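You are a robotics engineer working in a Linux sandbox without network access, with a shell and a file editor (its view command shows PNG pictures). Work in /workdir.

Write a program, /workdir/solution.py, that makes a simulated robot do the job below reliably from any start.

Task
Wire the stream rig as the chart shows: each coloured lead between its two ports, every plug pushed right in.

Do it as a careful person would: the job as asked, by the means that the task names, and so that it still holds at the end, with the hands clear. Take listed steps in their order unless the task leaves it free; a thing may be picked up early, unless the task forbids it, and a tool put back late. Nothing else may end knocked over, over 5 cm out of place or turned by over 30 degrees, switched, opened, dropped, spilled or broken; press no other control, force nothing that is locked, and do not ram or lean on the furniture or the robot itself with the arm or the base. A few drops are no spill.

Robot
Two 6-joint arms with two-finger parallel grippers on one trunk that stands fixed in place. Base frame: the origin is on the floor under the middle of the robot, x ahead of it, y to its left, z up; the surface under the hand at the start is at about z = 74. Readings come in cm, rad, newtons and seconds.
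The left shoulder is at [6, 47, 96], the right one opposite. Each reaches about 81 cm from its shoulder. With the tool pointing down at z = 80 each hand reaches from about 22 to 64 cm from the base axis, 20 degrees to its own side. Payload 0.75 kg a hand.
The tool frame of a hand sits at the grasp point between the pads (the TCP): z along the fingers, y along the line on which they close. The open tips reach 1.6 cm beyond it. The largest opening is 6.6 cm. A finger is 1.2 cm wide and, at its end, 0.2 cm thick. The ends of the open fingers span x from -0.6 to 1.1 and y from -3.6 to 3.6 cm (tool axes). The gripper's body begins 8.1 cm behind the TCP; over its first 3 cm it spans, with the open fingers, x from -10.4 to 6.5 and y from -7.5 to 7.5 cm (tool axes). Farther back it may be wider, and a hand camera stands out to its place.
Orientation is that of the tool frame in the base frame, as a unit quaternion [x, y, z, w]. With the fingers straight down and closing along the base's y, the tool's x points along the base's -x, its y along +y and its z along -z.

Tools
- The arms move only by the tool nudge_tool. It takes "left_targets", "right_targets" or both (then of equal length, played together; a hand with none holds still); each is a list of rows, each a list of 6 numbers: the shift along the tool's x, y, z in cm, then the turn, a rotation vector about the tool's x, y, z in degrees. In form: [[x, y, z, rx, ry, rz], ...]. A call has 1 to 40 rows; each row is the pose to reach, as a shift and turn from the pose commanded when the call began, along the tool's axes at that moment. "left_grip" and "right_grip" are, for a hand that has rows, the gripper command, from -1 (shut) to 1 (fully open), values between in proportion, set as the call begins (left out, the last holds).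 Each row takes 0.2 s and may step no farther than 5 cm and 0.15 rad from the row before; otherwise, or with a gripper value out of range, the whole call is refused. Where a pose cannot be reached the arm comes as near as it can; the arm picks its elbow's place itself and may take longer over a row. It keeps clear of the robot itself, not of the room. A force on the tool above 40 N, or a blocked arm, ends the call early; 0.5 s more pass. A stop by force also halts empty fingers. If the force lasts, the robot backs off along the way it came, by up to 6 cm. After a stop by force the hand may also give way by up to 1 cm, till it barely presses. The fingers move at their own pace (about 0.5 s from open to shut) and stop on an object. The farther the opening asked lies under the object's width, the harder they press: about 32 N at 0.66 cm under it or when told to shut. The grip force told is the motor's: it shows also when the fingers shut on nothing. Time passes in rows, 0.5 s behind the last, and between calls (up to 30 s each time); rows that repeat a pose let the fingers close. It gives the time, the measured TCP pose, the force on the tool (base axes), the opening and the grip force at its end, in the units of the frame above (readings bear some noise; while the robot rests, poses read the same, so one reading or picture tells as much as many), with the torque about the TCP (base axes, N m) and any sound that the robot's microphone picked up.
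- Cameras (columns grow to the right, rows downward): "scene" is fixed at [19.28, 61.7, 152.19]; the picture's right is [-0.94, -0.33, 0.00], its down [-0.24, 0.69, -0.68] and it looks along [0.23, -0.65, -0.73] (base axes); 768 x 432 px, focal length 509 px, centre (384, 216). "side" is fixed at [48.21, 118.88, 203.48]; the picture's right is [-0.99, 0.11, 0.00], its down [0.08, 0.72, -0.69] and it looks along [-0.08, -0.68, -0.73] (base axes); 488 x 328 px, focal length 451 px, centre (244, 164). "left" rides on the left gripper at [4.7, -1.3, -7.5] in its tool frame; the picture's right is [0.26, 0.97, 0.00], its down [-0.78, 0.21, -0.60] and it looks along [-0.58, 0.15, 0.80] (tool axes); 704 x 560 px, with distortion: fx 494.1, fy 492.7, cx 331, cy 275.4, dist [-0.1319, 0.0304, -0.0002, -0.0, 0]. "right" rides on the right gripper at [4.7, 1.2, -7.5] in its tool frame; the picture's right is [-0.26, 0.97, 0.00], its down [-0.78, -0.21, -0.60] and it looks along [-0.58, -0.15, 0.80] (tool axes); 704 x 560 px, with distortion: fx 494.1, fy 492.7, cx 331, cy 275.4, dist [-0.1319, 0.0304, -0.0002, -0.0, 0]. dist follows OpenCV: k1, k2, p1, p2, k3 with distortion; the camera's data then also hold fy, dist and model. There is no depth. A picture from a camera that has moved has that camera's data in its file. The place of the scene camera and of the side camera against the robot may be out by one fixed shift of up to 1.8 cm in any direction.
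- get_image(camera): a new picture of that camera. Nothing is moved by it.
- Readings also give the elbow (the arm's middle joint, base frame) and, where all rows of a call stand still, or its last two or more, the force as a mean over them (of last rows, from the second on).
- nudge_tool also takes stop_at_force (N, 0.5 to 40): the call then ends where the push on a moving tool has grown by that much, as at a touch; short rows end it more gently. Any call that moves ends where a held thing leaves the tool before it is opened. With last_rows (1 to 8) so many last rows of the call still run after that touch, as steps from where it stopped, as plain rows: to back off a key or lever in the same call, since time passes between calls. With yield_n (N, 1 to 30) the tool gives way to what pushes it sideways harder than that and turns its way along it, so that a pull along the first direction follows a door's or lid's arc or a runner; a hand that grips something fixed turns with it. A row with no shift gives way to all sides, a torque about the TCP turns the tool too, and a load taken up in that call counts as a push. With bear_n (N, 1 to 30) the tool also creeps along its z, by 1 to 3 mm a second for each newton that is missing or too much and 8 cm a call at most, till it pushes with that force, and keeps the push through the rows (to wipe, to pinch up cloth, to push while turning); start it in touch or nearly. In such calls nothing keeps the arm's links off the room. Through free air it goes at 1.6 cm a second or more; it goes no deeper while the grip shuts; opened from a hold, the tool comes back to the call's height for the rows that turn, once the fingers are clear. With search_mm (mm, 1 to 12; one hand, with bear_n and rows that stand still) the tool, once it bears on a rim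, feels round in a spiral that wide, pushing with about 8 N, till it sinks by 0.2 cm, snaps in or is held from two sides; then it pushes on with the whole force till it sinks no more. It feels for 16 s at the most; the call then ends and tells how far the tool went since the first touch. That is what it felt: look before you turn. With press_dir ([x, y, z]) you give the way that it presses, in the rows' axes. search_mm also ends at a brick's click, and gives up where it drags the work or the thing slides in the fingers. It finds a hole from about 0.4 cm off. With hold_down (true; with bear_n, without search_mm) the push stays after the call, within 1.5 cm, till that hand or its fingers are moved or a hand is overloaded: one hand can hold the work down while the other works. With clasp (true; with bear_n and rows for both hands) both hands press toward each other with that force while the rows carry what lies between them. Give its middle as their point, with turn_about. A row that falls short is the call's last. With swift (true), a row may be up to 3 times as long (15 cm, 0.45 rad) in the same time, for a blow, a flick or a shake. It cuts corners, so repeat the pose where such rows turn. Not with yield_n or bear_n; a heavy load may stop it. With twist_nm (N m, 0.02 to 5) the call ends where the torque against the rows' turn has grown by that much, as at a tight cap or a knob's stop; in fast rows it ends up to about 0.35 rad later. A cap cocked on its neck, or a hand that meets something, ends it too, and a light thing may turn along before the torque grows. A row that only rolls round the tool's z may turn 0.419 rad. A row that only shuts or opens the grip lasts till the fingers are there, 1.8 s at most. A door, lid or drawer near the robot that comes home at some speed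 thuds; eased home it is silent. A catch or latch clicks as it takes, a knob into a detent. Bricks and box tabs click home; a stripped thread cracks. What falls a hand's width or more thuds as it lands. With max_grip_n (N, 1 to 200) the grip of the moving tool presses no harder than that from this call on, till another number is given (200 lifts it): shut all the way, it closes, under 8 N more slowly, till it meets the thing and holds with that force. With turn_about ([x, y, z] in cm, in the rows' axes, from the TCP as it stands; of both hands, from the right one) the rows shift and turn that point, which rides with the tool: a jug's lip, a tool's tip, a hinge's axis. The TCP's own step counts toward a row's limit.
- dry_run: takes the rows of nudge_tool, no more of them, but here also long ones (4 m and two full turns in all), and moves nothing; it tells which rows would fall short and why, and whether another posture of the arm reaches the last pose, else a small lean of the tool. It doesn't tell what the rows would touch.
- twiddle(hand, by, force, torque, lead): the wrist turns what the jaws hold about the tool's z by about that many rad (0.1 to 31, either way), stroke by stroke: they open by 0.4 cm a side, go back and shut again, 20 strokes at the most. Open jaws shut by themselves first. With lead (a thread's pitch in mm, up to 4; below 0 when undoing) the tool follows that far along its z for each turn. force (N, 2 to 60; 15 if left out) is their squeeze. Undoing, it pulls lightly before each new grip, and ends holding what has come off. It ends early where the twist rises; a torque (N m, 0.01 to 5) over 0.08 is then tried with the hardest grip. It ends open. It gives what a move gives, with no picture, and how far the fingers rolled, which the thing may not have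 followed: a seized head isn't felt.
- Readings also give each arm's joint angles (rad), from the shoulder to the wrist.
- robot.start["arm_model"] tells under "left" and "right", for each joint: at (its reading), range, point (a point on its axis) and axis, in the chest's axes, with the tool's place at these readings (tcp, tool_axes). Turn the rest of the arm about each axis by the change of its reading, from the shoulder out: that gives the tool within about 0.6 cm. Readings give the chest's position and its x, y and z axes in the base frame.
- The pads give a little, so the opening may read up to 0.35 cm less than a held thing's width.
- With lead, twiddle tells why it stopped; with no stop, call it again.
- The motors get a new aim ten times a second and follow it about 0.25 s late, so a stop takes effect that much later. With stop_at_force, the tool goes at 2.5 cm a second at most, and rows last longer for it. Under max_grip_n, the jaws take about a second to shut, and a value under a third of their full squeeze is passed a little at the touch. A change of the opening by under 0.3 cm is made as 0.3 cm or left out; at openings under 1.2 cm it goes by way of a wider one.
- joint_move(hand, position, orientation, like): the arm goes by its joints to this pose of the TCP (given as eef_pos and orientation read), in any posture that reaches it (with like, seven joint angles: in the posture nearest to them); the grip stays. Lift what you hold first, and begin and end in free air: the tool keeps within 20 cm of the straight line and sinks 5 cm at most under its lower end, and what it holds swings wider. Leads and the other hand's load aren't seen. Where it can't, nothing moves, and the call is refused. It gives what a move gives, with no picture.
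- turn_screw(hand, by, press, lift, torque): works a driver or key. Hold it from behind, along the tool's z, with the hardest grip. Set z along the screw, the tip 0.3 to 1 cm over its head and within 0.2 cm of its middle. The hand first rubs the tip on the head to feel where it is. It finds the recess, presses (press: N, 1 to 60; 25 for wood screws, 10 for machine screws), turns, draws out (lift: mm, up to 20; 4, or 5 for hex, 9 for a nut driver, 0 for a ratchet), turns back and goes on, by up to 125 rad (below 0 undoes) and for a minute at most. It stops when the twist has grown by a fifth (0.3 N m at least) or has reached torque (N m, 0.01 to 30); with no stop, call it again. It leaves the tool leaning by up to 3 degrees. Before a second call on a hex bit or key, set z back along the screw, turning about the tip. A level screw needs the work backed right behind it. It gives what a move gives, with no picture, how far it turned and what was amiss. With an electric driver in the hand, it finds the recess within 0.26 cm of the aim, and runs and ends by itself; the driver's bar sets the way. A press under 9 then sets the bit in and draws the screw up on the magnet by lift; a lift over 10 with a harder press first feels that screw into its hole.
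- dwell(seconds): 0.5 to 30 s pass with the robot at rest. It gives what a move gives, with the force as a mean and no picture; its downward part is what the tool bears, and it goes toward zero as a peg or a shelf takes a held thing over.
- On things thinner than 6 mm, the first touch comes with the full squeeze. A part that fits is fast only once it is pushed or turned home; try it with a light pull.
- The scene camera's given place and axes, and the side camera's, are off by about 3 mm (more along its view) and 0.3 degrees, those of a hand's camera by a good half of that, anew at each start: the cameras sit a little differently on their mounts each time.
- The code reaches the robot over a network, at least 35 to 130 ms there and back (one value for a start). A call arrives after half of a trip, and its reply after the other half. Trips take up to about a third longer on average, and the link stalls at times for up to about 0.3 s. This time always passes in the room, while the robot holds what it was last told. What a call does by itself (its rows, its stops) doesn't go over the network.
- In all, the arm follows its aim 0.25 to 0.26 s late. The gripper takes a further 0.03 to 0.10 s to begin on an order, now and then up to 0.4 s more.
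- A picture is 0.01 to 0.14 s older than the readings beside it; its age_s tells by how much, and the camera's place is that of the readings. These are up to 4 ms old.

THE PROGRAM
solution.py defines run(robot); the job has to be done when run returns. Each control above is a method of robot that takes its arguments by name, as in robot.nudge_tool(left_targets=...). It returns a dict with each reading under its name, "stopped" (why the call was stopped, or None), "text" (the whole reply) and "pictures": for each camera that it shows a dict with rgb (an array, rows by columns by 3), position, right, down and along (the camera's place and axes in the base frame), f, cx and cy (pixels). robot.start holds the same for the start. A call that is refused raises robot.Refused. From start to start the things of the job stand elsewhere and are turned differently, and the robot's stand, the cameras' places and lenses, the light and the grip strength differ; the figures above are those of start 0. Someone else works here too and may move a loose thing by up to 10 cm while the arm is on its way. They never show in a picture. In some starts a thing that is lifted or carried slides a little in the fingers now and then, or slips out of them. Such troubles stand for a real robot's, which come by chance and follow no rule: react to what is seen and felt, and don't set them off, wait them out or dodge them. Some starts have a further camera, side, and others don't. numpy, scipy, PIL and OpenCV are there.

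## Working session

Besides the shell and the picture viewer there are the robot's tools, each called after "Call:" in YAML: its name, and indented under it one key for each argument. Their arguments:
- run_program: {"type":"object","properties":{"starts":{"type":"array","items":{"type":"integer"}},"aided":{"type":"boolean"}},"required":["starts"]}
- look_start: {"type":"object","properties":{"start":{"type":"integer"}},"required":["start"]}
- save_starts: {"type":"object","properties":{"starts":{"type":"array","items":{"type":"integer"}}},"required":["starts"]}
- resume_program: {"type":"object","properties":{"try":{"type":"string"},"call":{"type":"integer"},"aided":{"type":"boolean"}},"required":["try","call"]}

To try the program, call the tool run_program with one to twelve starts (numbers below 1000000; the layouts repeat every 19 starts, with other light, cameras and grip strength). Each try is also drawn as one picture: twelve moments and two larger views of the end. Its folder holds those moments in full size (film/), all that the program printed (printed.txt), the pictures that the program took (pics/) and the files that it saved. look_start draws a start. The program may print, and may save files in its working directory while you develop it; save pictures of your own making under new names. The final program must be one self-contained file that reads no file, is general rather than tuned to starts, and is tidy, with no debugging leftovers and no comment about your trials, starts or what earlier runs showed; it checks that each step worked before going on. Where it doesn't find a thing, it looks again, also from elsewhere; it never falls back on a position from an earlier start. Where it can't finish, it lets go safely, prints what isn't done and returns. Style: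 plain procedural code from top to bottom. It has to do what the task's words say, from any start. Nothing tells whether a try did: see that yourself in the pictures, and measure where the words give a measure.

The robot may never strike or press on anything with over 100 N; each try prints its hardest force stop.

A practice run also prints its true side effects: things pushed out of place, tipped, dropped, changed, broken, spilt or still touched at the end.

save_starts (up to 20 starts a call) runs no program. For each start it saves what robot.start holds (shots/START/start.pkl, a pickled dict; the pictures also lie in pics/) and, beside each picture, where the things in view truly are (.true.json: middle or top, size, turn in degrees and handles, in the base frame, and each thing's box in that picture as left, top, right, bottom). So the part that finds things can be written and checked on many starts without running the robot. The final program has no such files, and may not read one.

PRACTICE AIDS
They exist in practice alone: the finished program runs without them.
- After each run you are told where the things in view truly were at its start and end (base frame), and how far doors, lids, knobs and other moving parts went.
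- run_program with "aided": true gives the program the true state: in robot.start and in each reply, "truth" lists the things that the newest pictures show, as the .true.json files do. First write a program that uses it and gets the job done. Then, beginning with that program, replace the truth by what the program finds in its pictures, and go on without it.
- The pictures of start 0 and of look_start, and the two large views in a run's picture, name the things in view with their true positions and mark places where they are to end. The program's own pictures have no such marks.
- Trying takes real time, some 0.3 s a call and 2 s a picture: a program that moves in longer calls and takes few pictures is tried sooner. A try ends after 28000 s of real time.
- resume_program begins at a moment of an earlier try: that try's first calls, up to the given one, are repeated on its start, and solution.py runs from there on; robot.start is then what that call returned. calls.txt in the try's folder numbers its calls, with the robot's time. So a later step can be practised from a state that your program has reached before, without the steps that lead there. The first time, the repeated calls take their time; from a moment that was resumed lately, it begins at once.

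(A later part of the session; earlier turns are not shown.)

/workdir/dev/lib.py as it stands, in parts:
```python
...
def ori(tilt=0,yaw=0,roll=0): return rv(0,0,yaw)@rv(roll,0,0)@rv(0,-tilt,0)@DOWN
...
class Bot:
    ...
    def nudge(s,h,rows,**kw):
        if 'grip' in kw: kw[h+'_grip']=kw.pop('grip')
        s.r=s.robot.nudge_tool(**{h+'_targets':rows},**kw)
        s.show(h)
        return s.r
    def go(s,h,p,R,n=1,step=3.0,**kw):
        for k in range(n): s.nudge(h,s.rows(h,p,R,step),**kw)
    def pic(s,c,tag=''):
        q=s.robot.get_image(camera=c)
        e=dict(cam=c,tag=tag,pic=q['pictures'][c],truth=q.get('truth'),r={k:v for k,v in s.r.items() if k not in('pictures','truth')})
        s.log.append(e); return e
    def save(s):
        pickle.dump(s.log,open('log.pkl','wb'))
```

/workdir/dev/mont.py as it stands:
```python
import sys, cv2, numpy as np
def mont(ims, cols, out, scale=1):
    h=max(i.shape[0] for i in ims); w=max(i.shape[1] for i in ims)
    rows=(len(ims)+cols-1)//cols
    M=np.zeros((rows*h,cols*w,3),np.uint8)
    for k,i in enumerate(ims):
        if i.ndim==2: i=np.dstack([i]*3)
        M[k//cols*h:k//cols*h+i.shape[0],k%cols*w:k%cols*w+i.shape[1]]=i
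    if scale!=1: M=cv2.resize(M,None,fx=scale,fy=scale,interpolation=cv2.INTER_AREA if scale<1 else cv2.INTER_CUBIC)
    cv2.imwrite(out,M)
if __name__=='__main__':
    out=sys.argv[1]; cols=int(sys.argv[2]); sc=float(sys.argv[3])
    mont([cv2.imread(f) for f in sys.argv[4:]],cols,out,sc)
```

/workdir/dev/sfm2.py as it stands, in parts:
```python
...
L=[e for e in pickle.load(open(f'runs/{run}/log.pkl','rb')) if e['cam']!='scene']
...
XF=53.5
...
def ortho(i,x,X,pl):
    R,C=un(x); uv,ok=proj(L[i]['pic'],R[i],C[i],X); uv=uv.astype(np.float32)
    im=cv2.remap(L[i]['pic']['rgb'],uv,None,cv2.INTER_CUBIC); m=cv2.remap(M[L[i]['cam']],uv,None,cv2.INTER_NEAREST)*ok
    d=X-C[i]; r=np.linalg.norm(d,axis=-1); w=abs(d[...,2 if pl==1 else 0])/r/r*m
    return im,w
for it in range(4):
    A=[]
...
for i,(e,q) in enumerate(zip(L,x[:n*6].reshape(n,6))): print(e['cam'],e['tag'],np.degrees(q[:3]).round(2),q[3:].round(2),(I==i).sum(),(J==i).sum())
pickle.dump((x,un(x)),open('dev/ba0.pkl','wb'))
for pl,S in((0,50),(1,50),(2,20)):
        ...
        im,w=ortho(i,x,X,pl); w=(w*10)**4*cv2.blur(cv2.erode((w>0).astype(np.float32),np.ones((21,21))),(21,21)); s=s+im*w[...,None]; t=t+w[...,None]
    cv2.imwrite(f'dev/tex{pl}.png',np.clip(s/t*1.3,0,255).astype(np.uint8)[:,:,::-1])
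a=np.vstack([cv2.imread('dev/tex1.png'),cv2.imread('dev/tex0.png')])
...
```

View /workdir/view/a.png

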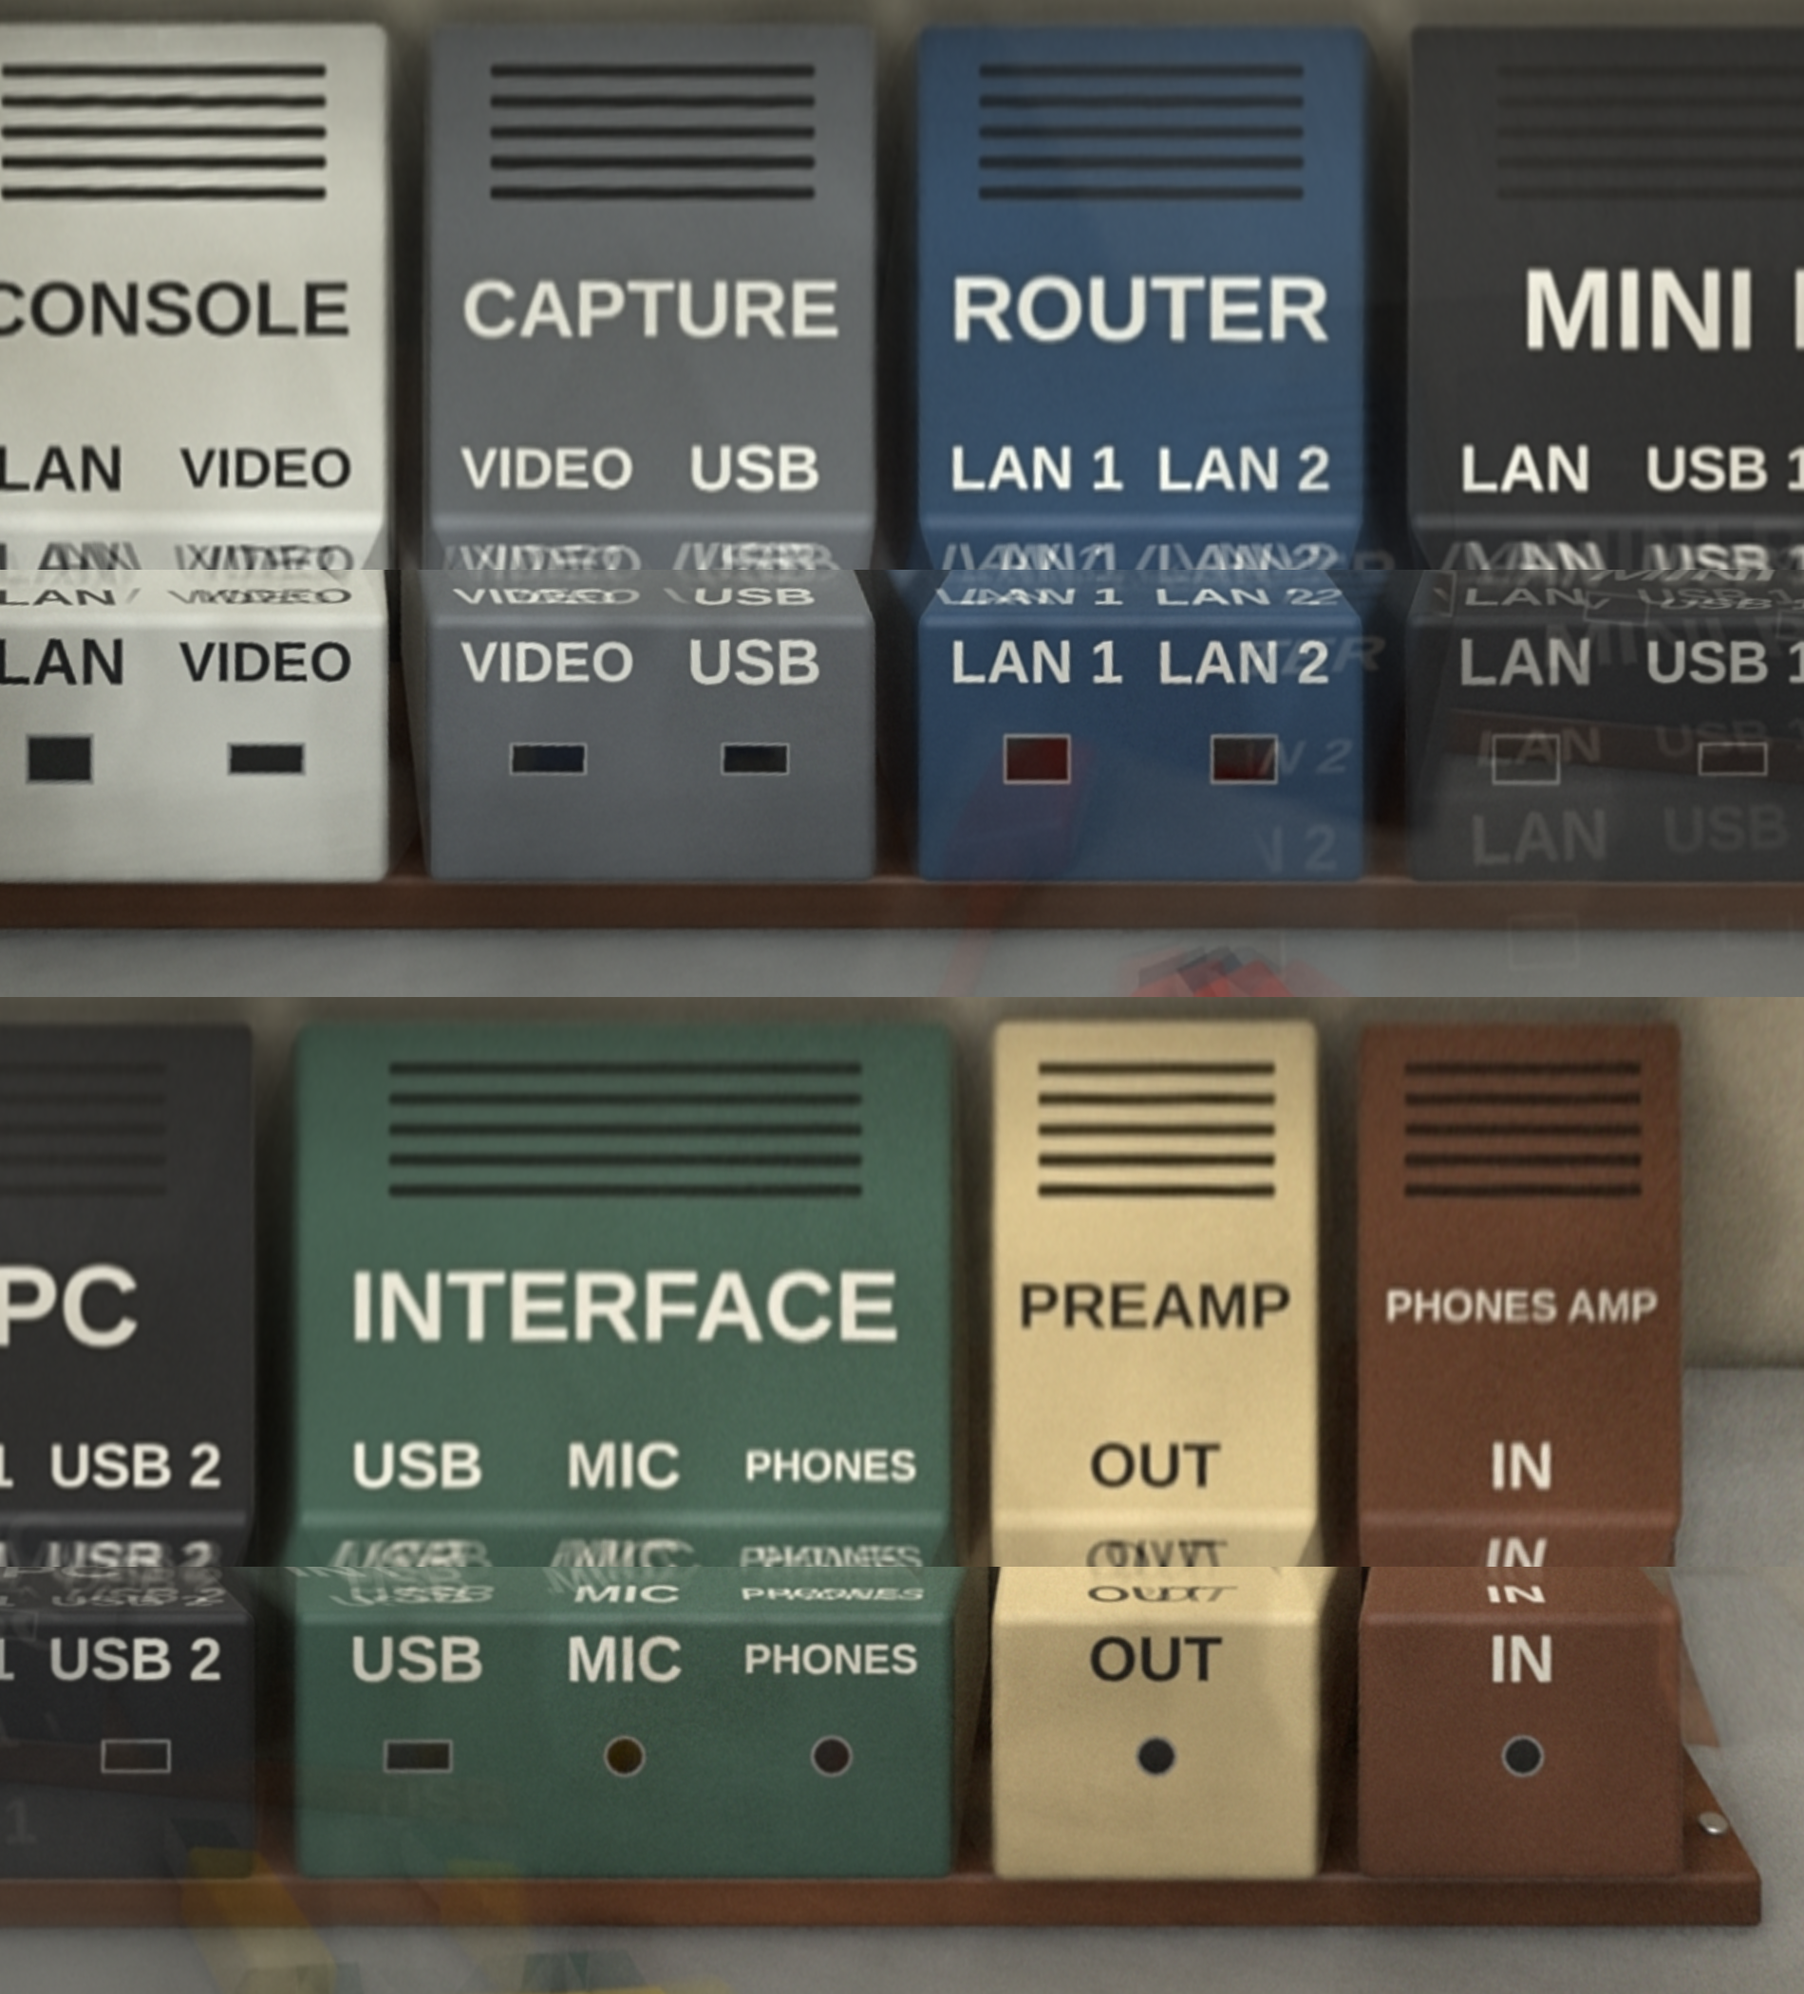

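View /workdir/dev/tex2.png

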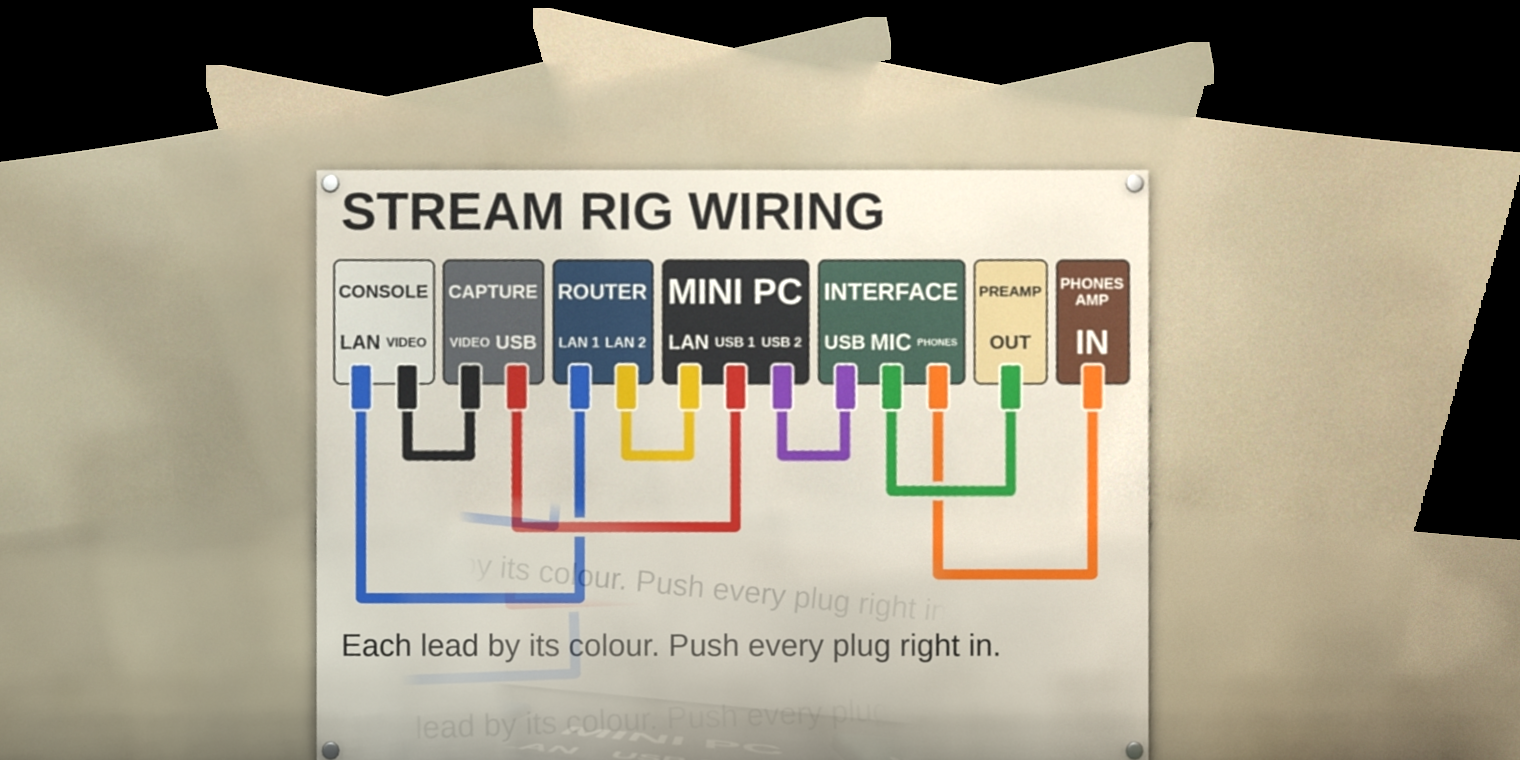

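```bash
cd /workdir; cat > dev/meas.py <<'E'
import sys; sys.path.insert(0,'/workdir/dev')
src=open('/workdir/dev/sfm2.py').read()
exec(src[:src.index('for it in range(4)')])
x,_=pickle.load(open('dev/ba0.pkl','rb'))
S=100
for pl in (0,1):
    ys=42-np.arange(80*S)/S
    if pl==0: a,b=np.meshgrid(ys,82-np.arange(9*S)/S); X=np.stack([a*0+XF,a,b],-1)
    else: a,b=np.meshgrid(ys,64.5-np.arange(12*S)/S); X=np.stack([b,a,a*0+x[-2]],-1)
    X=X.astype(np.float32)
    s=0;t=1e-30
    for i in range(n):
        if i in(25,26) or L[i]['tag']=='chart': continue
        im,w=ortho(i,x,X,pl); w=((w*10)**4*cv2.blur(cv2.erode((w>0).astype(np.float32),np.ones((21,21))),(21,21))).astype(np.float32); s=s+im*w[...,None]; t=t+w[...,None]
    cv2.imwrite(f'dev/tex{pl}.png',np.clip(s/t*1.3,0,255).astype(np.uint8)[:,:,::-1])
E
python3 dev/meas.py 2>/dev/null; fc-list | head; python3 - <<'E'
import cv2,numpy as np
from scipy.signal import find_peaks
f=cv2.imread('/workdir/dev/tex0.png').astype(float).mean(2); t=cv2.imread('/workdir/dev/tex1.png').astype(float).mean(2)
def edges(p,h,s=2):
    from scipy.ndimage import gaussian_filter1d as g
    d=g(p,s,order=1); k,_=find_peaks(abs(d),height=h,distance=3)
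    return [(round(i+0.5*(abs(d[i-1])-abs(d[i+1]))/(abs(d[i-1])-2*abs(d[i])+abs(d[i+1])),1).item(),'+' if d[i]>0 else '-') for i in k]
print('box edges',edges(f[520:600].mean(0),0.8))
print('top',edges(t[560:580].mean(0),0.8))
print('ports',edges(f[385:415].mean(0),1.5,1.5))
print('vent x',edges(t[145:155].mean(0),0.8))
for c in (525,960,1555,1990,2580,3020,3615,4050,4485,5080,5515,5950,6635,7405):
    print(c,edges(f[:,c-3:c+4].mean(1)[300:],1.2,1.5))
for c in (750,1800,2800,5500,6600): print('vent',edges(t[:450,c-30:c+30].mean(1),1))
E
python3 -c "
from PIL import ImageFont; import PIL; print(PIL.__version__); f=ImageFont.load_default(40); print(f, f.getname())"; find / -name "*.ttf" 2>/dev/null | head
```

```text
box edges [(137.1, '-'), (147.3, '-'), (160.4, '+'), (202.5, '-'), (218.1, '-'), (269.4, '+'), (279.5, '+'), (1206.0, '-'), (1216.9, '-'), (1286.7, '+'), (1307.2, '+'), (2233.0, '-'), (2243.6, '-'), (2334.0, '+'), (3269.5, '-'), (3358.1, '+'), (3371.7, '+'), (4819.2, '+'), (4832.5, '+'), (6200.5, '-'), (6220.4, '-'), (6289.5, '+'), (6298.8, '+'), (6970.4, '-'), (6994.4, '-'), (7059.5, '+'), (7726.4, '-'), (7743.6, '-'), (7781.2, '+'), (7799.7, '+'), (7815.3, '-'), (7821.5, '-'), (7846.6, '+'), (7858.1, '+'), (7871.0, '+')]
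top [(272.8, '+'), (1208.9, '-'), (1228.2, '-'), (1290.1, '+'), (1307.1, '+'), (2242.2, '-'), (2335.8, '+'), (3272.5, '-'), (3365.4, '+'), (3376.2, '-'), (3618.1, '+'), (3665.6, '-'), (3735.9, '+'), (3783.7, '-'), (3814.7, '+'), (3848.7, '-'), (3880.8, '+'), (3923.2, '-'), (3989.2, '+'), (4019.6, '-'), (4050.5, '+'), (4085.0, '-'), (4182.5, '+'), (4269.4, '-'), (4287.6, '-'), (4368.1, '+'), (4380.8, '+'), (4441.9, '-'), (4458.7, '-'), (4735.7, '-'), (4813.5, '+'), (4828.6, '+'), (4949.2, '+'), (4978.3, '-'), (5005.1, '+'), (5040.9, '-'), (5099.6, '+'), (5126.1, '-'), (5142.6, '+'), (5262.4, '-'), (5279.3, '+'), (5389.9, '-'), (5415.9, '+'), (5508.0, '-'), (5561.8, '+'), (5665.9, '-'), (5717.1, '+'), (5753.7, '-'), (5858.9, '+'), (5874.1, '+'), (5906.6, '-'), (5914.1, '-'), (5971.0, '+'), (6082.3, '-'), (6200.5, '-'), (6230.8, '-'), (6290.5, '+'), (6972.2, '-'), (7058.5, '+'), (7740.5, '+'), (7823.7, '+'), (7933.0, '+')]
ports [(185.7, '-'), (269.5, '+'), (282.9, '+'), (459.6, '-'), (590.1, '+'), (884.9, '-'), (1035.4, '+'), (1205.7, '-'), (1216.7, '-'), (1269.8, '+'), (1301.3, '+'), (1308.9, '+'), (1471.2, '+'), (1479.0, '-'), (1628.5, '+'), (1636.4, '-'), (1916.4, '+'), (1924.5, '-'), (2055.7, '+'), (2062.7, '-'), (2242.9, '-'), (2334.4, '+'), (2512.3, '+'), (2520.2, '-'), (2647.2, '+'), (2655.2, '-'), (2948.1, '+'), (2956.2, '-'), (3083.4, '+'), (3091.1, '-'), (3269.5, '-'), (3358.8, '+'), (3541.5, '+'), (3549.7, '-'), (3677.6, '+'), (3685.7, '-'), (3976.0, '+'), (3984.4, '-'), (4114.8, '+'), (4122.7, '-'), (4412.1, '+'), (4420.7, '-'), (4551.2, '+'), (4559.0, '-'), (4736.2, '-'), (4821.4, '+'), (5006.3, '+'), (5015.6, '-'), (5144.6, '+'), (5153.4, '-'), (5471.3, '+'), (5480.2, '-'), (5549.9, '+'), (5559.0, '-'), (5907.0, '+'), (5915.9, '-'), (5985.7, '+'), (5995.2, '-'),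 (6200.0, '-'), (6288.4, '+'), (6301.0, '+'), (6599.1, '-'), (6670.8, '+'), (6963.9, '-'), (6972.1, '-'), (7060.3, '+'), (7362.9, '+'), (7372.2, '-'), (7442.1, '+'), (7451.1, '-'), (7761.5, '+')]
vent x [(279.5, '+'), (403.2, '-'), (1084.7, '+'), (1198.1, '-'), (1209.7, '-'), (1218.7, '-'), (1245.3, '-'), (1295.6, '+'), (1307.4, '+'), (1432.9, '-'), (2115.0, '+'), (2243.4, '-'), (2332.6, '+'), (2461.9, '-'), (3145.0, '+'), (3271.0, '-'), (3363.5, '+'), (3376.2, '-'), (4729.6, '+'), (4820.6, '+'), (5018.7, '-'), (6014.3, '+'), (6201.5, '-'), (6214.5, '-'), (6262.4, '+'), (6291.1, '+'), (6298.0, '+'), (6387.1, '-'), (6884.8, '+'), (6970.8, '-'), (6989.8, '-'), (7066.1, '-'), (7074.3, '+'), (7157.5, '-'), (7655.0, '+'), (7735.9, '+'), (7742.1, '+'), (7811.0, '+')]
525 [(52.8, '-'), (142.2, '+'), (150.8, '+'), (358.4, '-'), (456.0, '+'), (473.3, '+')]
960 [(68.5, '-'), (128.0, '+'), (357.4, '-'), (456.7, '+'), (476.4, '+')]
1555 [(63.5, '+'), (70.1, '-'), (125.0, '+'), (133.8, '-'), (346.8, '-'), (362.9, '-'), (456.5, '+'), (475.0, '+')]
1990 [(63.5, '+'), (70.6, '-'), (125.8, '+'), (133.1, '-'), (346.8, '-'), (361.7, '-'), (456.4, '+')]
2580 [(45.1, '+'), (53.4, '-'), (141.9, '+'), (151.1, '-'), (354.3, '+'), (362.8, '-'), (456.2, '+'), (463.9, '+')]
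3020 [(45.0, '+'), (54.4, '-'), (142.2, '+'), (151.3, '-'), (355.8, '+'), (364.1, '-'), (455.5, '+')]
3615 [(45.0, '+'), (54.8, '-'), (142.4, '+'), (152.6, '-'), (354.4, '+'), (364.4, '-'), (460.3, '+')]
4050 [(62.4, '+'), (69.6, '-'), (124.6, '+'), (133.7, '-'), (356.5, '+'), (366.0, '-'), (461.1, '+')]
4485 [(62.0, '+'), (71.0, '-'), (125.7, '+'), (134.2, '-'), (356.4, '+'), (366.7, '-'), (461.1, '+')]
5080 [(62.1, '+'), (71.5, '-'), (125.3, '+'), (134.5, '-'), (356.5, '+'), (364.9, '-'), (457.6, '+'), (474.0, '+')]
5515 [(54.7, '+'), (62.4, '-'), (134.1, '+'), (143.1, '-'), (355.7, '+'), (365.3, '-'), (459.0, '+'), (586.5, '+')]
5950 [(53.5, '+'), (63.0, '-'), (133.2, '+'), (142.8, '-'), (355.8, '+'), (365.8, '-'), (458.9, '+'), (472.3, '+')]
6635 [(61.2, '-'), (135.4, '+'), (350.4, '-'), (355.1, '-'), (360.3, '-'), (457.2, '+'), (477.1, '+')]
7405 [(53.5, '+'), (63.0, '-'), (133.5, '+'), (142.5, '-'), (363.6, '-'), (456.2, '+'), (476.3, '+')]
vent [(51.2, '+'), (137.9, '-'), (161.1, '+'), (185.7, '+'), (200.5, '-'), (225.5, '+'), (265.2, '-'), (288.7, '+'), (329.8, '-'), (354.0, '+'), (392.9, '-'), (419.1, '+'), (433.6, '-')]
vent [(136.4, '-'), (161.0, '+'), (200.9, '-'), (223.7, '+'), (266.5, '-'), (289.8, '+'), (328.2, '-'), (354.7, '+'), (394.1, '-'), (419.0, '+')]
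vent [(136.7, '-'), (160.7, '+'), (200.4, '-'), (225.7, '+'), (265.7, '-'), (289.4, '+'), (328.2, '-'), (355.4, '+'), (391.8, '-'), (418.7, '+')]
vent [(138.3, '-'), (161.5, '+'), (203.5, '-'), (226.7, '+'), (266.6, '-'), (290.4, '+'), (329.9, '-'), (353.5, '+'), (394.3, '-'), (418.3, '+')]
vent [(51.9, '+'), (139.1, '-'), (161.4, '+'), (204.1, '-'), (226.8, '+'), (268.0, '-'), (289.0, '+'), (332.0, '-'), (353.5, '+'), (396.4, '-'), (418.0, '+')]
12.3.0
<PIL.ImageFont.FreeTypeFont object at 0x7fa4c0371d30> ('Aileron', 'Regular')
```

```bash
cd /workdir; cat > dev/words.py <<'E'
import cv2,numpy as np
from PIL import Image,ImageDraw,ImageFont
from scipy.optimize import minimize
T=[cv2.imread(f'/workdir/dev/tex{k}.png').astype(np.float32).mean(2) for k in (0,1)]
SC=440/435.8
ports=np.array([524.9,960.2,1553.8,1989.8,2583.7,3019.7,3613.6,4049.5,4485.8,5080.0,5515.1,5950.9,6635.0,7407.1])
lab='LAN,VIDEO,VIDEO,USB,LAN 1,LAN 2,LAN,USB 1,USB 2,USB,MIC,PHONES,OUT,IN'.split(',')
names='CONSOLE,CAPTURE,ROUTER,MINI PC,INTERFACE,PREAMP,PHONES AMP'.split(',')
bc=[ports[0:2].mean(),ports[2:4].mean(),ports[4:6].mean(),ports[7],ports[10],ports[12],ports[13]]
W=[(0,w,c,195,215,65) for w,c in zip(lab,ports)]+[(1,w,c,985,215,65) for w,c in zip(lab,ports)]+[(1,w,c,652,h,120) for w,c,h in zip(names,bc,(430,430,430,640,640,310,310))]
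out=[];crops=[]
for pl,w,c,r,hw,hh in W:
    x0=int(c-hw);y0=r-hh
    a=T[pl][y0:r+hh,x0:int(c+hw)]; bg=np.median(np.r_[a[:8].ravel(),a[-8:].ravel()]); d=abs(a-bg); d/=np.percentile(d,95)
    m=d>0.5; xs=np.where(m.sum(0)>3)[0]; ys=np.where(m.sum(1)>m.sum(1).max()*0.3)[0]
    print(pl,w,'left %.3f right %.3f'%((xs[0]+x0-.5-c)*SC/100,(xs[-1]+x0+.5-c)*SC/100),'mid %.3f h %.3f'%((((398-(ys[0]+ys[-1])/2-y0) if pl==0 else (1100-(ys[0]+ys[-1])/2-y0)))*SC/100,(ys[-1]-ys[0]+1)*SC/100))
    im=Image.new('L',(1600,300)); ImageDraw.Draw(im).text((20,20),w,fill=255,font=ImageFont.load_default(200),stroke_width=6)
    g=np.array(im.crop(im.getbbox())); g=cv2.resize(g,(xs[-1]-xs[0]+1,ys[-1]-ys[0]+3),interpolation=cv2.INTER_AREA)
    s=np.zeros_like(d); s[ys[0]-1:ys[-1]+2,xs[0]:xs[-1]+1]=g/255
    crops.append(np.clip(np.dstack([s,d,s])*255,0,255).astype(np.uint8))
import sys; sys.path.insert(0,'dev')
from mont import mont
mont(crops[:14],3,'view/a.png'); mont(crops[28:],1,'view/b.png',0.6)
E
python3 dev/words.py
```

```text
0 LAN left -1.367 right 1.319 mid 2.070 h 0.959
0 VIDEO left -1.835 right 1.780 mid 2.070 h 0.818
0 VIDEO left -1.841 right 1.784 mid 2.065 h 0.828
0 USB left -1.366 right 1.350 mid 2.065 h 0.929
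0 LAN 1 left -1.769 right 1.795 mid 2.070 h 0.878
0 LAN 2 left -1.769 right 1.785 mid 2.060 h 0.878
0 LAN left -1.364 right 1.332 mid 2.065 h 0.969
0 USB 1 left -1.797 right 1.807 mid 2.065 h 0.868
0 USB 2 left -1.800 right 1.774 mid 2.060 h 0.878
0 USB left -1.378 right 1.348 mid 2.065 h 0.949
0 MIC left -1.167 right 1.175 mid 2.070 h 0.939
0 PHONES left -1.811 right 1.813 mid 2.065 h 0.606
0 OUT left -1.388 right 1.388 mid 2.070 h 0.919
0 IN left -0.632 right 0.590 mid 2.070 h 0.979
1 LAN left -1.337 right 1.278 mid 1.156 h 0.929
1 VIDEO left -1.814 right 1.780 mid 1.166 h 0.808
1 VIDEO left -1.830 right 1.774 mid 1.156 h 0.828
1 USB left -1.336 right 1.340 mid 1.161 h 0.919
1 LAN 1 left -1.779 right 1.815 mid 1.156 h 0.888
1 LAN 2 left -1.789 right 1.795 mid 1.141 h 0.878
1 LAN left -1.324 right 1.301 mid 1.151 h 0.959
1 USB 1 left -1.797 right 1.777 mid 1.146 h 0.888
1 USB 2 left -1.780 right 1.774 mid 1.151 h 0.899
1 USB left -1.348 right 1.328 mid 1.161 h 0.939
1 MIC left -1.167 right 1.135 mid 1.161 h 0.939
1 PHONES left -1.801 right 1.783 mid 1.151 h 0.636
1 OUT left -1.378 right 1.348 mid 1.156 h 0.909
1 IN left -0.632 right 0.580 mid 1.146 h 0.949
1 CONSOLE left -3.989 right 3.937 mid 4.548 h 1.111
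1 CAPTURE left -3.971 right 3.955 mid 4.543 h 1.161
1 ROUTER left -3.940 right 3.956 mid 4.553 h 1.323
1 MINI PC left -4.362 right 4.392 mid 4.538 h 1.656
1 INTERFACE left -5.731 right 5.779 mid 4.543 h 1.444
1 PREAMP left -2.862 right 2.832 mid 4.548 h 0.929
1 PHONES AMP left -2.894 right 2.841 mid 4.553 h 0.656
```

View /workdir/view/a.png

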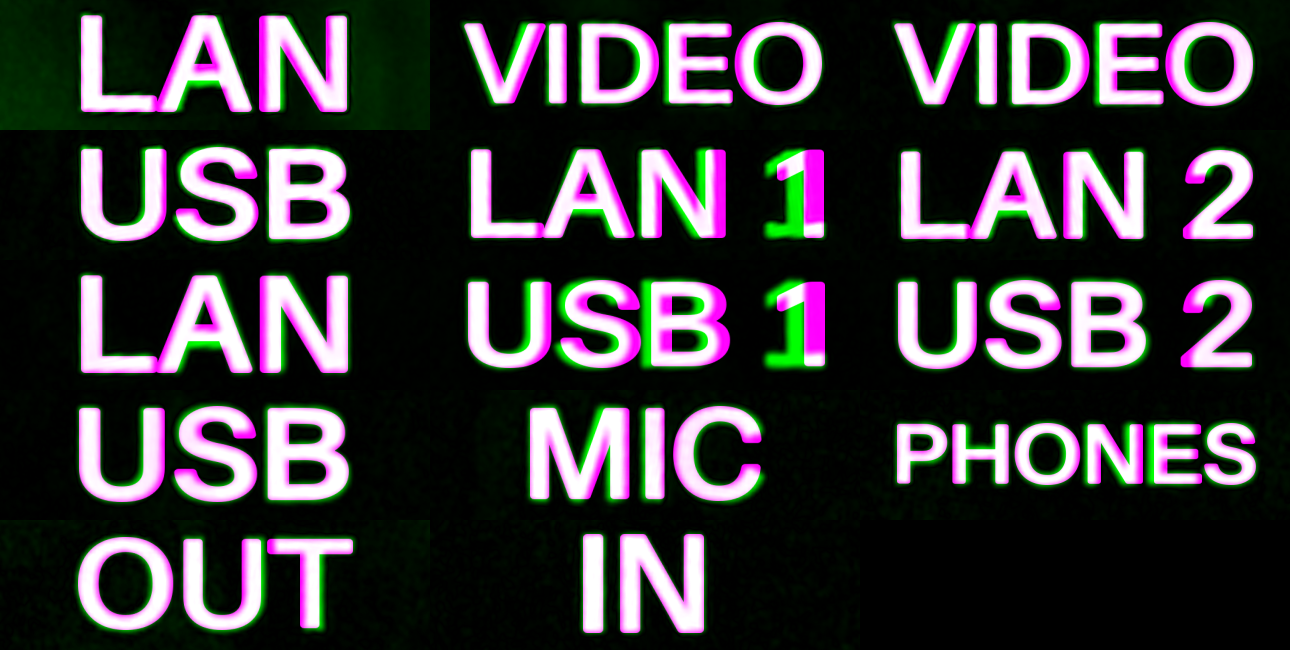

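```bash
cd /workdir; cat > dev/words2.py <<'E'
exec(open('/workdir/dev/words.py').read().split('out=[]')[0])
from scipy.optimize import least_squares
ADV=dict(A=1479,B=1479,C=1479,D=1479,E=1366,F=1251,H=1479,I=569,L=1251,M=1706,N=1479,O=1593,P=1366,R=1479,S=1366,T=1251,U=1479,V=1366);ADV.update({'1':1139,'2':1139,' ':569})
ADV={k:v/1409 for k,v in ADV.items()}
GL={}
for ch in ADV:
    if ch==' ': continue
    im=Image.new('L',(300,300)); ImageDraw.Draw(im).text((20,20),ch,fill=255,font=ImageFont.load_default(200),stroke_width=6)
    GL[ch]=np.array(im.crop(im.getbbox())).astype(np.float32)/255
from collections import defaultdict
R=defaultdict(list); info=[]
for pl,w,c,r,hw,hh in W:
    x0=int(c-hw);y0=r-hh
    a=T[pl][y0:r+hh,x0:int(c+hw)]; bg=np.median(np.r_[a[:8].ravel(),a[-8:].ravel()]); d=abs(a-bg); d/=np.percentile(d,95)
    X=(np.arange(d.shape[1])+x0-c)*SC/100; Y=(np.arange(d.shape[0])+y0-(398 if pl==0 else 1100))*SC/100
    X,Y=np.meshgrid(X,Y)
    def glyph(ch,cx,wd,cy,h):
        g=cv2.GaussianBlur(np.pad(GL[ch],20),(0,0),5); gh,gw=GL[ch].shape
        from scipy.ndimage import map_coordinates as mc
        return mc(g,[((Y+cy)/h+.5)*gh+19.5,((X-cx)/wd+.5)*gw+19.5],order=1)
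    m=d>0.5; xs=np.where(m.sum(0)>3)[0]; ys=np.where(m.sum(1)>m.sum(1).max()*0.3)[0]
    cap=(xs[-1]-xs[0])*SC/100/(sum(ADV[k] for k in w)-0.13); cy=-(Y[ys[0],0]+Y[ys[-1],0])/2
    pos=np.cumsum([0]+[ADV[k] for k in w]); mid=(pos[1:]+pos[:-1])/2-pos[-1]/2
    ks=[i for i,k in enumerate(w) if k!=' ']
    p0=np.array([[mid[i]*cap,(ADV[w[i]]-0.14)*cap*(0.6 if w[i]=='1' else 1),cy,cap] for i in ks])
    f=lambda p:(sum(glyph(w[i],*q) for i,q in zip(ks,p.reshape(-1,4)))-d)[::2,::2].ravel()
    p=least_squares(f,p0.ravel(),diff_step=None,max_nfev=15).x.reshape(-1,4)
    info.append((pl,w,[w[i] for i in ks],p))
import pickle; pickle.dump(info,open('/workdir/dev/letters.pkl','wb'))
E
python3 dev/words2.py; python3 - <<'E'
import pickle,numpy as np
from scipy.optimize import least_squares
info=pickle.load(open('/workdir/dev/letters.pkl','rb'))
ADV=dict(A=1479,B=1479,C=1479,D=1479,E=1366,F=1251,H=1479,I=569,L=1251,M=1706,N=1479,O=1593,P=1366,R=1479,S=1366,T=1251,U=1479,V=1366);ADV.update({'1':1139,'2':1139,' ':569})
ADV={k:v/1409 for k,v in ADV.items()}
words=sorted({i[1] for i in info}); ch=[k for k in ADV if k!=' ']
def res(x):
    cap=dict(zip(words,x)); off=dict(zip(ch,x[len(words):])); r=[]
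    for pl,w,ls,p in info:
        pos=np.cumsum([0]+[ADV[k] for k in w]); mid=((pos[1:]+pos[:-1])/2-pos[-1]/2)[[k!=' ' for k in w]]
        r+=list(p[:,0]-(mid+[off[k] for k in ls])*cap[w])
        r+=list(0.2*(p[:,3]-cap[w]*1.02))
    return np.array(r)
x=least_squares(res,np.r_[np.ones(len(words)),np.zeros(len(ch))]).x
cap=dict(zip(words,x)); off=dict(zip(ch,x[len(words):]))
print({k:round(float(v),3) for k,v in cap.items()}); print({k:round(float(v*sum(ADV[c] for c in k)),3) for k,v in cap.items()}); print(res(x).std())
for k in ch:
    q=np.array([[pp[1]/cap[w],pp[3]/cap[w]] for pl,w,ls,p in info for l,pp in zip(ls,p) if l==k])
    print(k,round(ADV[k],3),round(off[k],3),q.mean(0).round(3),q.std(0).round(3))
for pl,w,ls,p in info:
    pos=np.cumsum([0]+[ADV[k] for k in w]); mid=((pos[1:]+pos[:-1])/2-pos[-1]/2)[[k!=' ' for k in w]]
    print(pl,w,p[:,2].mean().round(3),(p[:,0]-(mid+[off[k] for k in ls])*cap[w]).round(3))
E
cat > solution.py <<'E'
import sys; sys.path.insert(0,'/workdir/dev')
from lib import *
def run(robot):
    b=Bot(robot)
    b.go('right',[40,-42,104],ori(60,0)); b.go('left',[40,42,104],ori(60,0))
    for h in ('left','right'):
        for w in (6.6,5.5,4.5,3.5,2.8,2.1,1.5,0):
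            b.nudge(h,[[0]*6]*2,grip=w/3.3-1); b.pic(h,'finger')
    b.save()
E
```

```text
{'CAPTURE': 1.145, 'CONSOLE': 1.12, 'IN': 0.962, 'INTERFACE': 1.402, 'LAN': 0.949, 'LAN 1': 0.88, 'LAN 2': 0.881, 'MIC': 0.929, 'MINI PC': 1.641, 'OUT': 0.916, 'PHONES': 0.598, 'PHONES AMP': 0.591, 'PREAMP': 0.941, 'ROUTER': 1.318, 'USB': 0.926, 'USB 1': 0.862, 'USB 2': 0.862, 'VIDEO': 0.819}
{'CAPTURE': 8.042, 'CONSOLE': 8.05, 'IN': 1.399, 'INTERFACE': 11.662, 'LAN': 2.836, 'LAN 1': 3.696, 'LAN 2': 3.698, 'MIC': 2.475, 'MINI PC': 9.011, 'OUT': 2.81, 'PHONES': 3.673, 'PHONES AMP': 5.777, 'PREAMP': 5.853, 'ROUTER': 8.091, 'USB': 2.843, 'USB 1': 3.69, 'USB 2': 3.691, 'VIDEO': 3.704}
0.009444429759032653
A 1.05 -0.024 [0.999 1.044] [0.017 0.035]
B 1.05 -0.009 [0.895 1.026] [0.006 0.01 ]
C 1.05 -0.009 [0.954 1.054] [0.006 0.007]
D 1.05 0.002 [0.886 1.005] [0.007 0.01 ]
E 0.969 0.004 [0.815 1.02 ] [0.02  0.023]
F 0.888 0.077 [0.773 1.087] [0. 0.]
H 1.05 -0.03 [0.872 1.097] [0.009 0.047]
I 0.404 -0.015 [0.211 1.016] [0.007 0.015]
L 0.888 0.008 [0.746 1.016] [0.013 0.013]
M 1.211 -0.016 [1.018 1.018] [0.01  0.031]
N 1.05 -0.017 [0.872 1.015] [0.013 0.034]
O 1.131 -0.026 [1.018 1.049] [0.012 0.032]
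P 0.969 0.004 [0.846 1.076] [0.021 0.066]
R 1.05 0.01 [0.898 1.031] [0.01  0.012]
S 0.969 -0.029 [0.893 1.082] [0.01 0.03]
T 0.888 -0.005 [0.869 1.013] [0.014 0.011]
U 1.05 -0.019 [0.879 1.028] [0.005 0.013]
V 0.969 -0.009 [0.91  1.009] [0.009 0.014]
1 0.808 -0.114 [0.474 1.034] [0.005 0.01 ]
2 0.808 -0.046 [0.711 1.039] [0.002 0.01 ]
0 LAN 2.067 [-0.013 -0.001  0.009]
0 VIDEO 2.068 [-0.005 -0.008 -0.002 -0.018  0.004]
0 VIDEO 2.066 [-0.002 -0.004 -0.    -0.013  0.007]
0 USB 2.067 [-0.004  0.002  0.008]
0 LAN 1 2.069 [0.012 0.008 0.001 0.003]
0 LAN 2 2.062 [ 0.009  0.006 -0.    -0.002]
0 LAN 2.064 [-0.013  0.005  0.015]
0 USB 1 2.067 [-0.005  0.001  0.003 -0.002]
0 USB 2 2.069 [-0.01  -0.005 -0.002 -0.006]
0 USB 2.066 [-0.01  -0.002  0.003]
0 MIC 2.071 [0.    0.005 0.012]
0 PHONES 2.066 [-0.014 -0.001  0.001 -0.003 -0.     0.012]
0 OUT 2.065 [-0.015 -0.003  0.003]
0 IN 2.071 [-0.007 -0.007]
1 LAN 1.149 [-0.009 -0.01  -0.027]
1 VIDEO 1.162 [ 0.01   0.002  0.008 -0.013  0.008]
1 VIDEO 1.16 [-0.004 -0.012 -0.006 -0.021 -0.005]
1 USB 1.158 [0.018 0.012 0.002]
1 LAN 1 1.16 [0.003 0.006 0.011 0.015]
1 LAN 2 1.144 [0.001 0.003 0.009 0.013]
1 LAN 1.147 [ 0.022  0.01  -0.009]
1 USB 1 1.151 [-0.006 -0.011 -0.01  -0.017]
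1 USB 2 1.155 [ 0.005 -0.001  0.    -0.006]
1 USB 1.159 [ 0.01   0.004 -0.004]
1 MIC 1.168 [-0.004 -0.008 -0.017]
1 PHONES 1.149 [ 0.002  0.006 -0.008 -0.006 -0.015 -0.015]
1 OUT 1.157 [-0.013 -0.023 -0.026]
1 IN 1.146 [-0.002 -0.014]
1 CONSOLE 4.549 [-0.015 -0.    -0.01  -0.     0.003 -0.008 -0.014]
1 CAPTURE 4.538 [-0.002  0.    -0.    -0.009  0.002 -0.016  0.007]
1 ROUTER 4.542 [-0.011  0.017  0.017  0.004  0.004 -0.003]
1 MINI PC 4.54 [0.019 0.013 0.017 0.011 0.03  0.012]
1 INTERFACE 4.531 [-0.007  0.003  0.019  0.045  0.043  0.    -0.002  0.003  0.022]
1 PREAMP 4.545 [-0.01  -0.024 -0.027 -0.007 -0.019 -0.019]
1 PHONES AMP 4.544 [-0.016 -0.005 -0.013 -0.004 -0.007  0.001 -0.027 -0.016 -0.009]
```

Call:
run_program:
  starts: [16]

```text
start 16: the program ran to its end; ended at 25 s after 34 calls; force stops 0; side effects: none; picture: runs/004_start16/film.png
truly, at the start (base frame, cm): blue lead middle [39.7, 34.0, 74.3]; blue plug middle [50.4, 33.6, 74.7], turned -106.0 degrees; blue plug middle [48.9, 28.6, 74.7], turned -106.0 degrees; red lead middle [32.8, 17.7, 74.3]; red plug middle [41.6, 23.0, 74.5], turned -72.0 degrees; red plug middle [43.2, 18.2, 74.5], turned -77.0 degrees; black lead middle [41.4, 12.9, 74.3]; black plug middle [51.4, 14.6, 74.6], turned -95.0 degrees; black plug middle [51.0, 9.5, 74.6], turned -95.0 degrees; purple lead middle [35.0, 0.3, 74.3]; purple plug middle [45.1, 3.0, 74.5], turned -89.0 degrees; purple plug middle [45.2, -2.2, 74.5], turned -89.0 degrees; yellow lead middle [38.7, -9.2, 74.3]; yellow plug middle [49.0, -7.5, 74.7], turned -95.0 degrees; yellow plug middle [48.6, -12.7, 74.7], turned -95.0 degrees; orange lead middle [38.7, -16.1, 74.3]
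truly, at the end (base frame, cm): blue lead middle [39.7, 34.0, 74.3]; blue plug middle [50.4, 33.6, 74.7], turned -106.0 degrees; blue plug middle [48.9, 28.6, 74.7], turned -106.0 degrees; red lead middle [32.8, 17.7, 74.3]; red plug middle [41.6, 23.0, 74.5], turned -72.0 degrees; red plug middle [43.2, 18.2, 74.5], turned -77.0 degrees; black lead middle [41.4, 12.9, 74.3]; black plug middle [51.4, 14.6, 74.6], turned -95.0 degrees; black plug middle [51.0, 9.5, 74.6], turned -95.0 degrees; purple lead middle [35.0, 0.3, 74.3]; purple plug middle [45.1, 3.0, 74.5], turned -89.0 degrees; purple plug middle [45.2, -2.2, 74.5], turned -89.0 degrees; yellow lead middle [38.7, -9.2, 74.3]; yellow plug middle [49.0, -7.5, 74.7], turned -95.0 degrees; yellow plug middle [48.6, -12.7, 74.7], turned -95.0 degrees; orange lead middle [38.7, -16.1, 74.3]
 right [39.96, -41.72, 103.72] F [4.0, 1.9, 2.1] T [0.02, 0.09, -0.11] w 6.61 0.0 t 3.4 None []
 left [40.1, 41.87, 103.97] F [3.5, -1.7, 1.3] T [-0.04, 0.04, 0.09] w 6.61 0.1 t 5.8 None []
 left [40.08, 41.87, 103.97] F [5.3, -1.8, 1.7] T [0.01, 0.1, 0.17] w 6.61 0.0 t 6.7 None []
 left [40.07, 41.96, 104.0] F [3.3, 0.5, 0.6] T [-0.14, -0.05, -0.08] w 5.49 0.0 t 8.2 None []
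 left [40.0, 41.98, 103.85] F [3.6, -1.3, -0.2] T [0.07, 0.03, 0.06] w 4.51 0.1 t 9.4 None []
 left [40.01, 41.98, 103.94] F [2.8, 0.8, 0.2] T [-0.12, -0.09, -0.1] w 3.5 0.1 t 10.7 None []
 left [40.07, 41.96, 104.05] F [3.3, 0.4, 1.1] T [-0.11, -0.07, -0.11] w 2.8 0.0 t 11.9 None []
 left [40.04, 41.96, 104.01] F [2.6, -1.1, -0.4] T [-0.05, -0.05, -0.06] w 2.1 0.1 t 13.0 None []
 left [40.01, 41.93, 103.96] F [3.0, -2.0, 0.1] T [0.01, -0.05, -0.1] w 1.51 0.0 t 14.1 None []
 left [40.01, 41.95, 103.9] F [2.3, -1.3, -0.3] T [0.11, 0.05, 0.11] w 0.0 19.7 t 15.3 None []
 right [39.87, -41.75, 103.61] F [2.6, 1.2, 1.5] T [0.02, 0.05, -0.09] w 6.61 0.1 t 16.4 None []
 right [39.86, -41.86, 103.57] F [2.0, 0.9, 0.9] T [0.03, 0.06, -0.04] w 5.49 0.1 t 17.6 None []
 right [39.86, -41.86, 103.58] F [2.1, 0.1, -1.4] T [-0.05, 0.01, 0.07] w 4.51 0.1 t 18.9 None []
 right [39.86, -41.86, 103.58] F [1.1, 0.5, -0.6] T [0.02, -0.02, 0.09] w 3.5 0.0 t 20.1 None []
 right [39.86, -41.87, 103.58] F [2.3, 0.3, -1.1] T [-0.02, -0.07, 0.02] w 2.8 0.1 t 21.2 None []
 right [39.85, -41.87, 103.59] F [3.4, 0.4, -0.2] T [-0.02, -0.04, 0.06] w 2.1 0.0 t 22.4 None []
 right [39.85, -41.87, 103.59] F [2.3, 0.4, -0.3] T [-0.02, -0.05, 0.05] w 1.51 0.1 t 23.5 None []
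 right [39.85, -41.87, 103.59] F [2.1, 0.8, -0.2] T [-0.01, -0.03, 0.07] w 0.0 20.1 t 24.7 None []
```

```bash
cd /workdir; python3 - <<'E'
import pickle,sys,cv2,numpy as np
sys.path.insert(0,'dev')
from mont import mont
L=pickle.load(open('runs/004_start16/log.pkl','rb'))
ims=[]
for e in L:
    p=e['pic']; K=np.array([[p['f'],0,p['cx']],[0,p['fy'],p['cy']],[0,0,1]]); K2=np.array([[494,0,380],[0,494,310],[0,0,1.]])
    m=cv2.initUndistortRectifyMap(K,p['dist'],None,K2,(800,620),cv2.CV_32FC1)
    im=cv2.remap(p['rgb'],*m,cv2.INTER_LINEAR); im=(255*(im/255)**0.6).astype(np.uint8)[:,:,::-1].copy()
    for u in range(0,800,100):
        for v in range(0,620,100): cv2.drawMarker(im,(u,v),(0,0,255),cv2.MARKER_CROSS,7)
    ims.append(im); print({k:v for k,v in p.items() if k in('f','fy','cx','cy','dist')})
mont([ims[k] for k in (0,2,4,6,7,14)],2,'view/a.png')
E
```

```text
{'f': 494.1, 'cx': 331.0, 'cy': 275.4, 'fy': 492.7, 'dist': array([-0.1319,  0.0304, -0.0002, -0.    ,  0.    ])}
{'f': 494.1, 'cx': 331.0, 'cy': 275.4, 'fy': 492.7, 'dist': array([-0.1319,  0.0304, -0.0002, -0.    ,  0.    ])}
{'f': 494.1, 'cx': 331.0, 'cy': 275.4, 'fy': 492.7, 'dist': array([-0.1319,  0.0304, -0.0002, -0.    ,  0.    ])}
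{'f': 494.1, 'cx': 331.0, 'cy': 275.4, 'fy': 492.7, 'dist': array([-0.1319,  0.0304, -0.0002, -0.    ,  0.    ])}
{'f': 494.1, 'cx': 331.0, 'cy': 275.4, 'fy': 492.7, 'dist': array([-0.1319,  0.0304, -0.0002, -0.    ,  0.    ])}
{'f': 494.1, 'cx': 331.0, 'cy': 275.4, 'fy': 492.7, 'dist': array([-0.1319,  0.0304, -0.0002, -0.    ,  0.    ])}
{'f': 494.1, 'cx': 331.0, 'cy': 275.4, 'fy': 492.7, 'dist': array([-0.1319,  0.0304, -0.0002, -0.    ,  0.    ])}
{'f': 494.1, 'cx': 331.0, 'cy': 275.4, 'fy': 492.7, 'dist': array([-0.1319,  0.0304, -0.0002, -0.    ,  0.    ])}
{'f': 494.1, 'cx': 331.0, 'cy': 275.4, 'fy': 492.7, 'dist': array([-0.1319,  0.0304, -0.0002, -0.    ,  0.    ])}
{'f': 494.1, 'cx': 331.0, 'cy': 275.4, 'fy': 492.7, 'dist': array([-0.1319,  0.0304, -0.0002, -0.    ,  0.    ])}
{'f': 494.1, 'cx': 331.0, 'cy': 275.4, 'fy': 492.7, 'dist': array([-0.1319,  0.0304, -0.0002, -0.    ,  0.    ])}
{'f': 494.1, 'cx': 331.0, 'cy': 275.4, 'fy': 492.7, 'dist': array([-0.1319,  0.0304, -0.0002, -0.    ,  0.    ])}
{'f': 494.1, 'cx': 331.0, 'cy': 275.4, 'fy': 492.7, 'dist': array([-0.1319,  0.0304, -0.0002, -0.    ,  0.    ])}
{'f': 494.1, 'cx': 331.0, 'cy': 275.4, 'fy': 492.7, 'dist': array([-0.1319,  0.0304, -0.0002, -0.    ,  0.    ])}
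{'f': 494.1, 'cx': 331.0, 'cy': 275.4, 'fy': 492.7, 'dist': array([-0.1319,  0.0304, -0.0002, -0.    ,  0.    ])}
{'f': 494.1, 'cx': 331.0, 'cy': 275.4, 'fy': 492.7, 'dist': array([-0.1319,  0.0304, -0.0002, -0.    ,  0.    ])}
```

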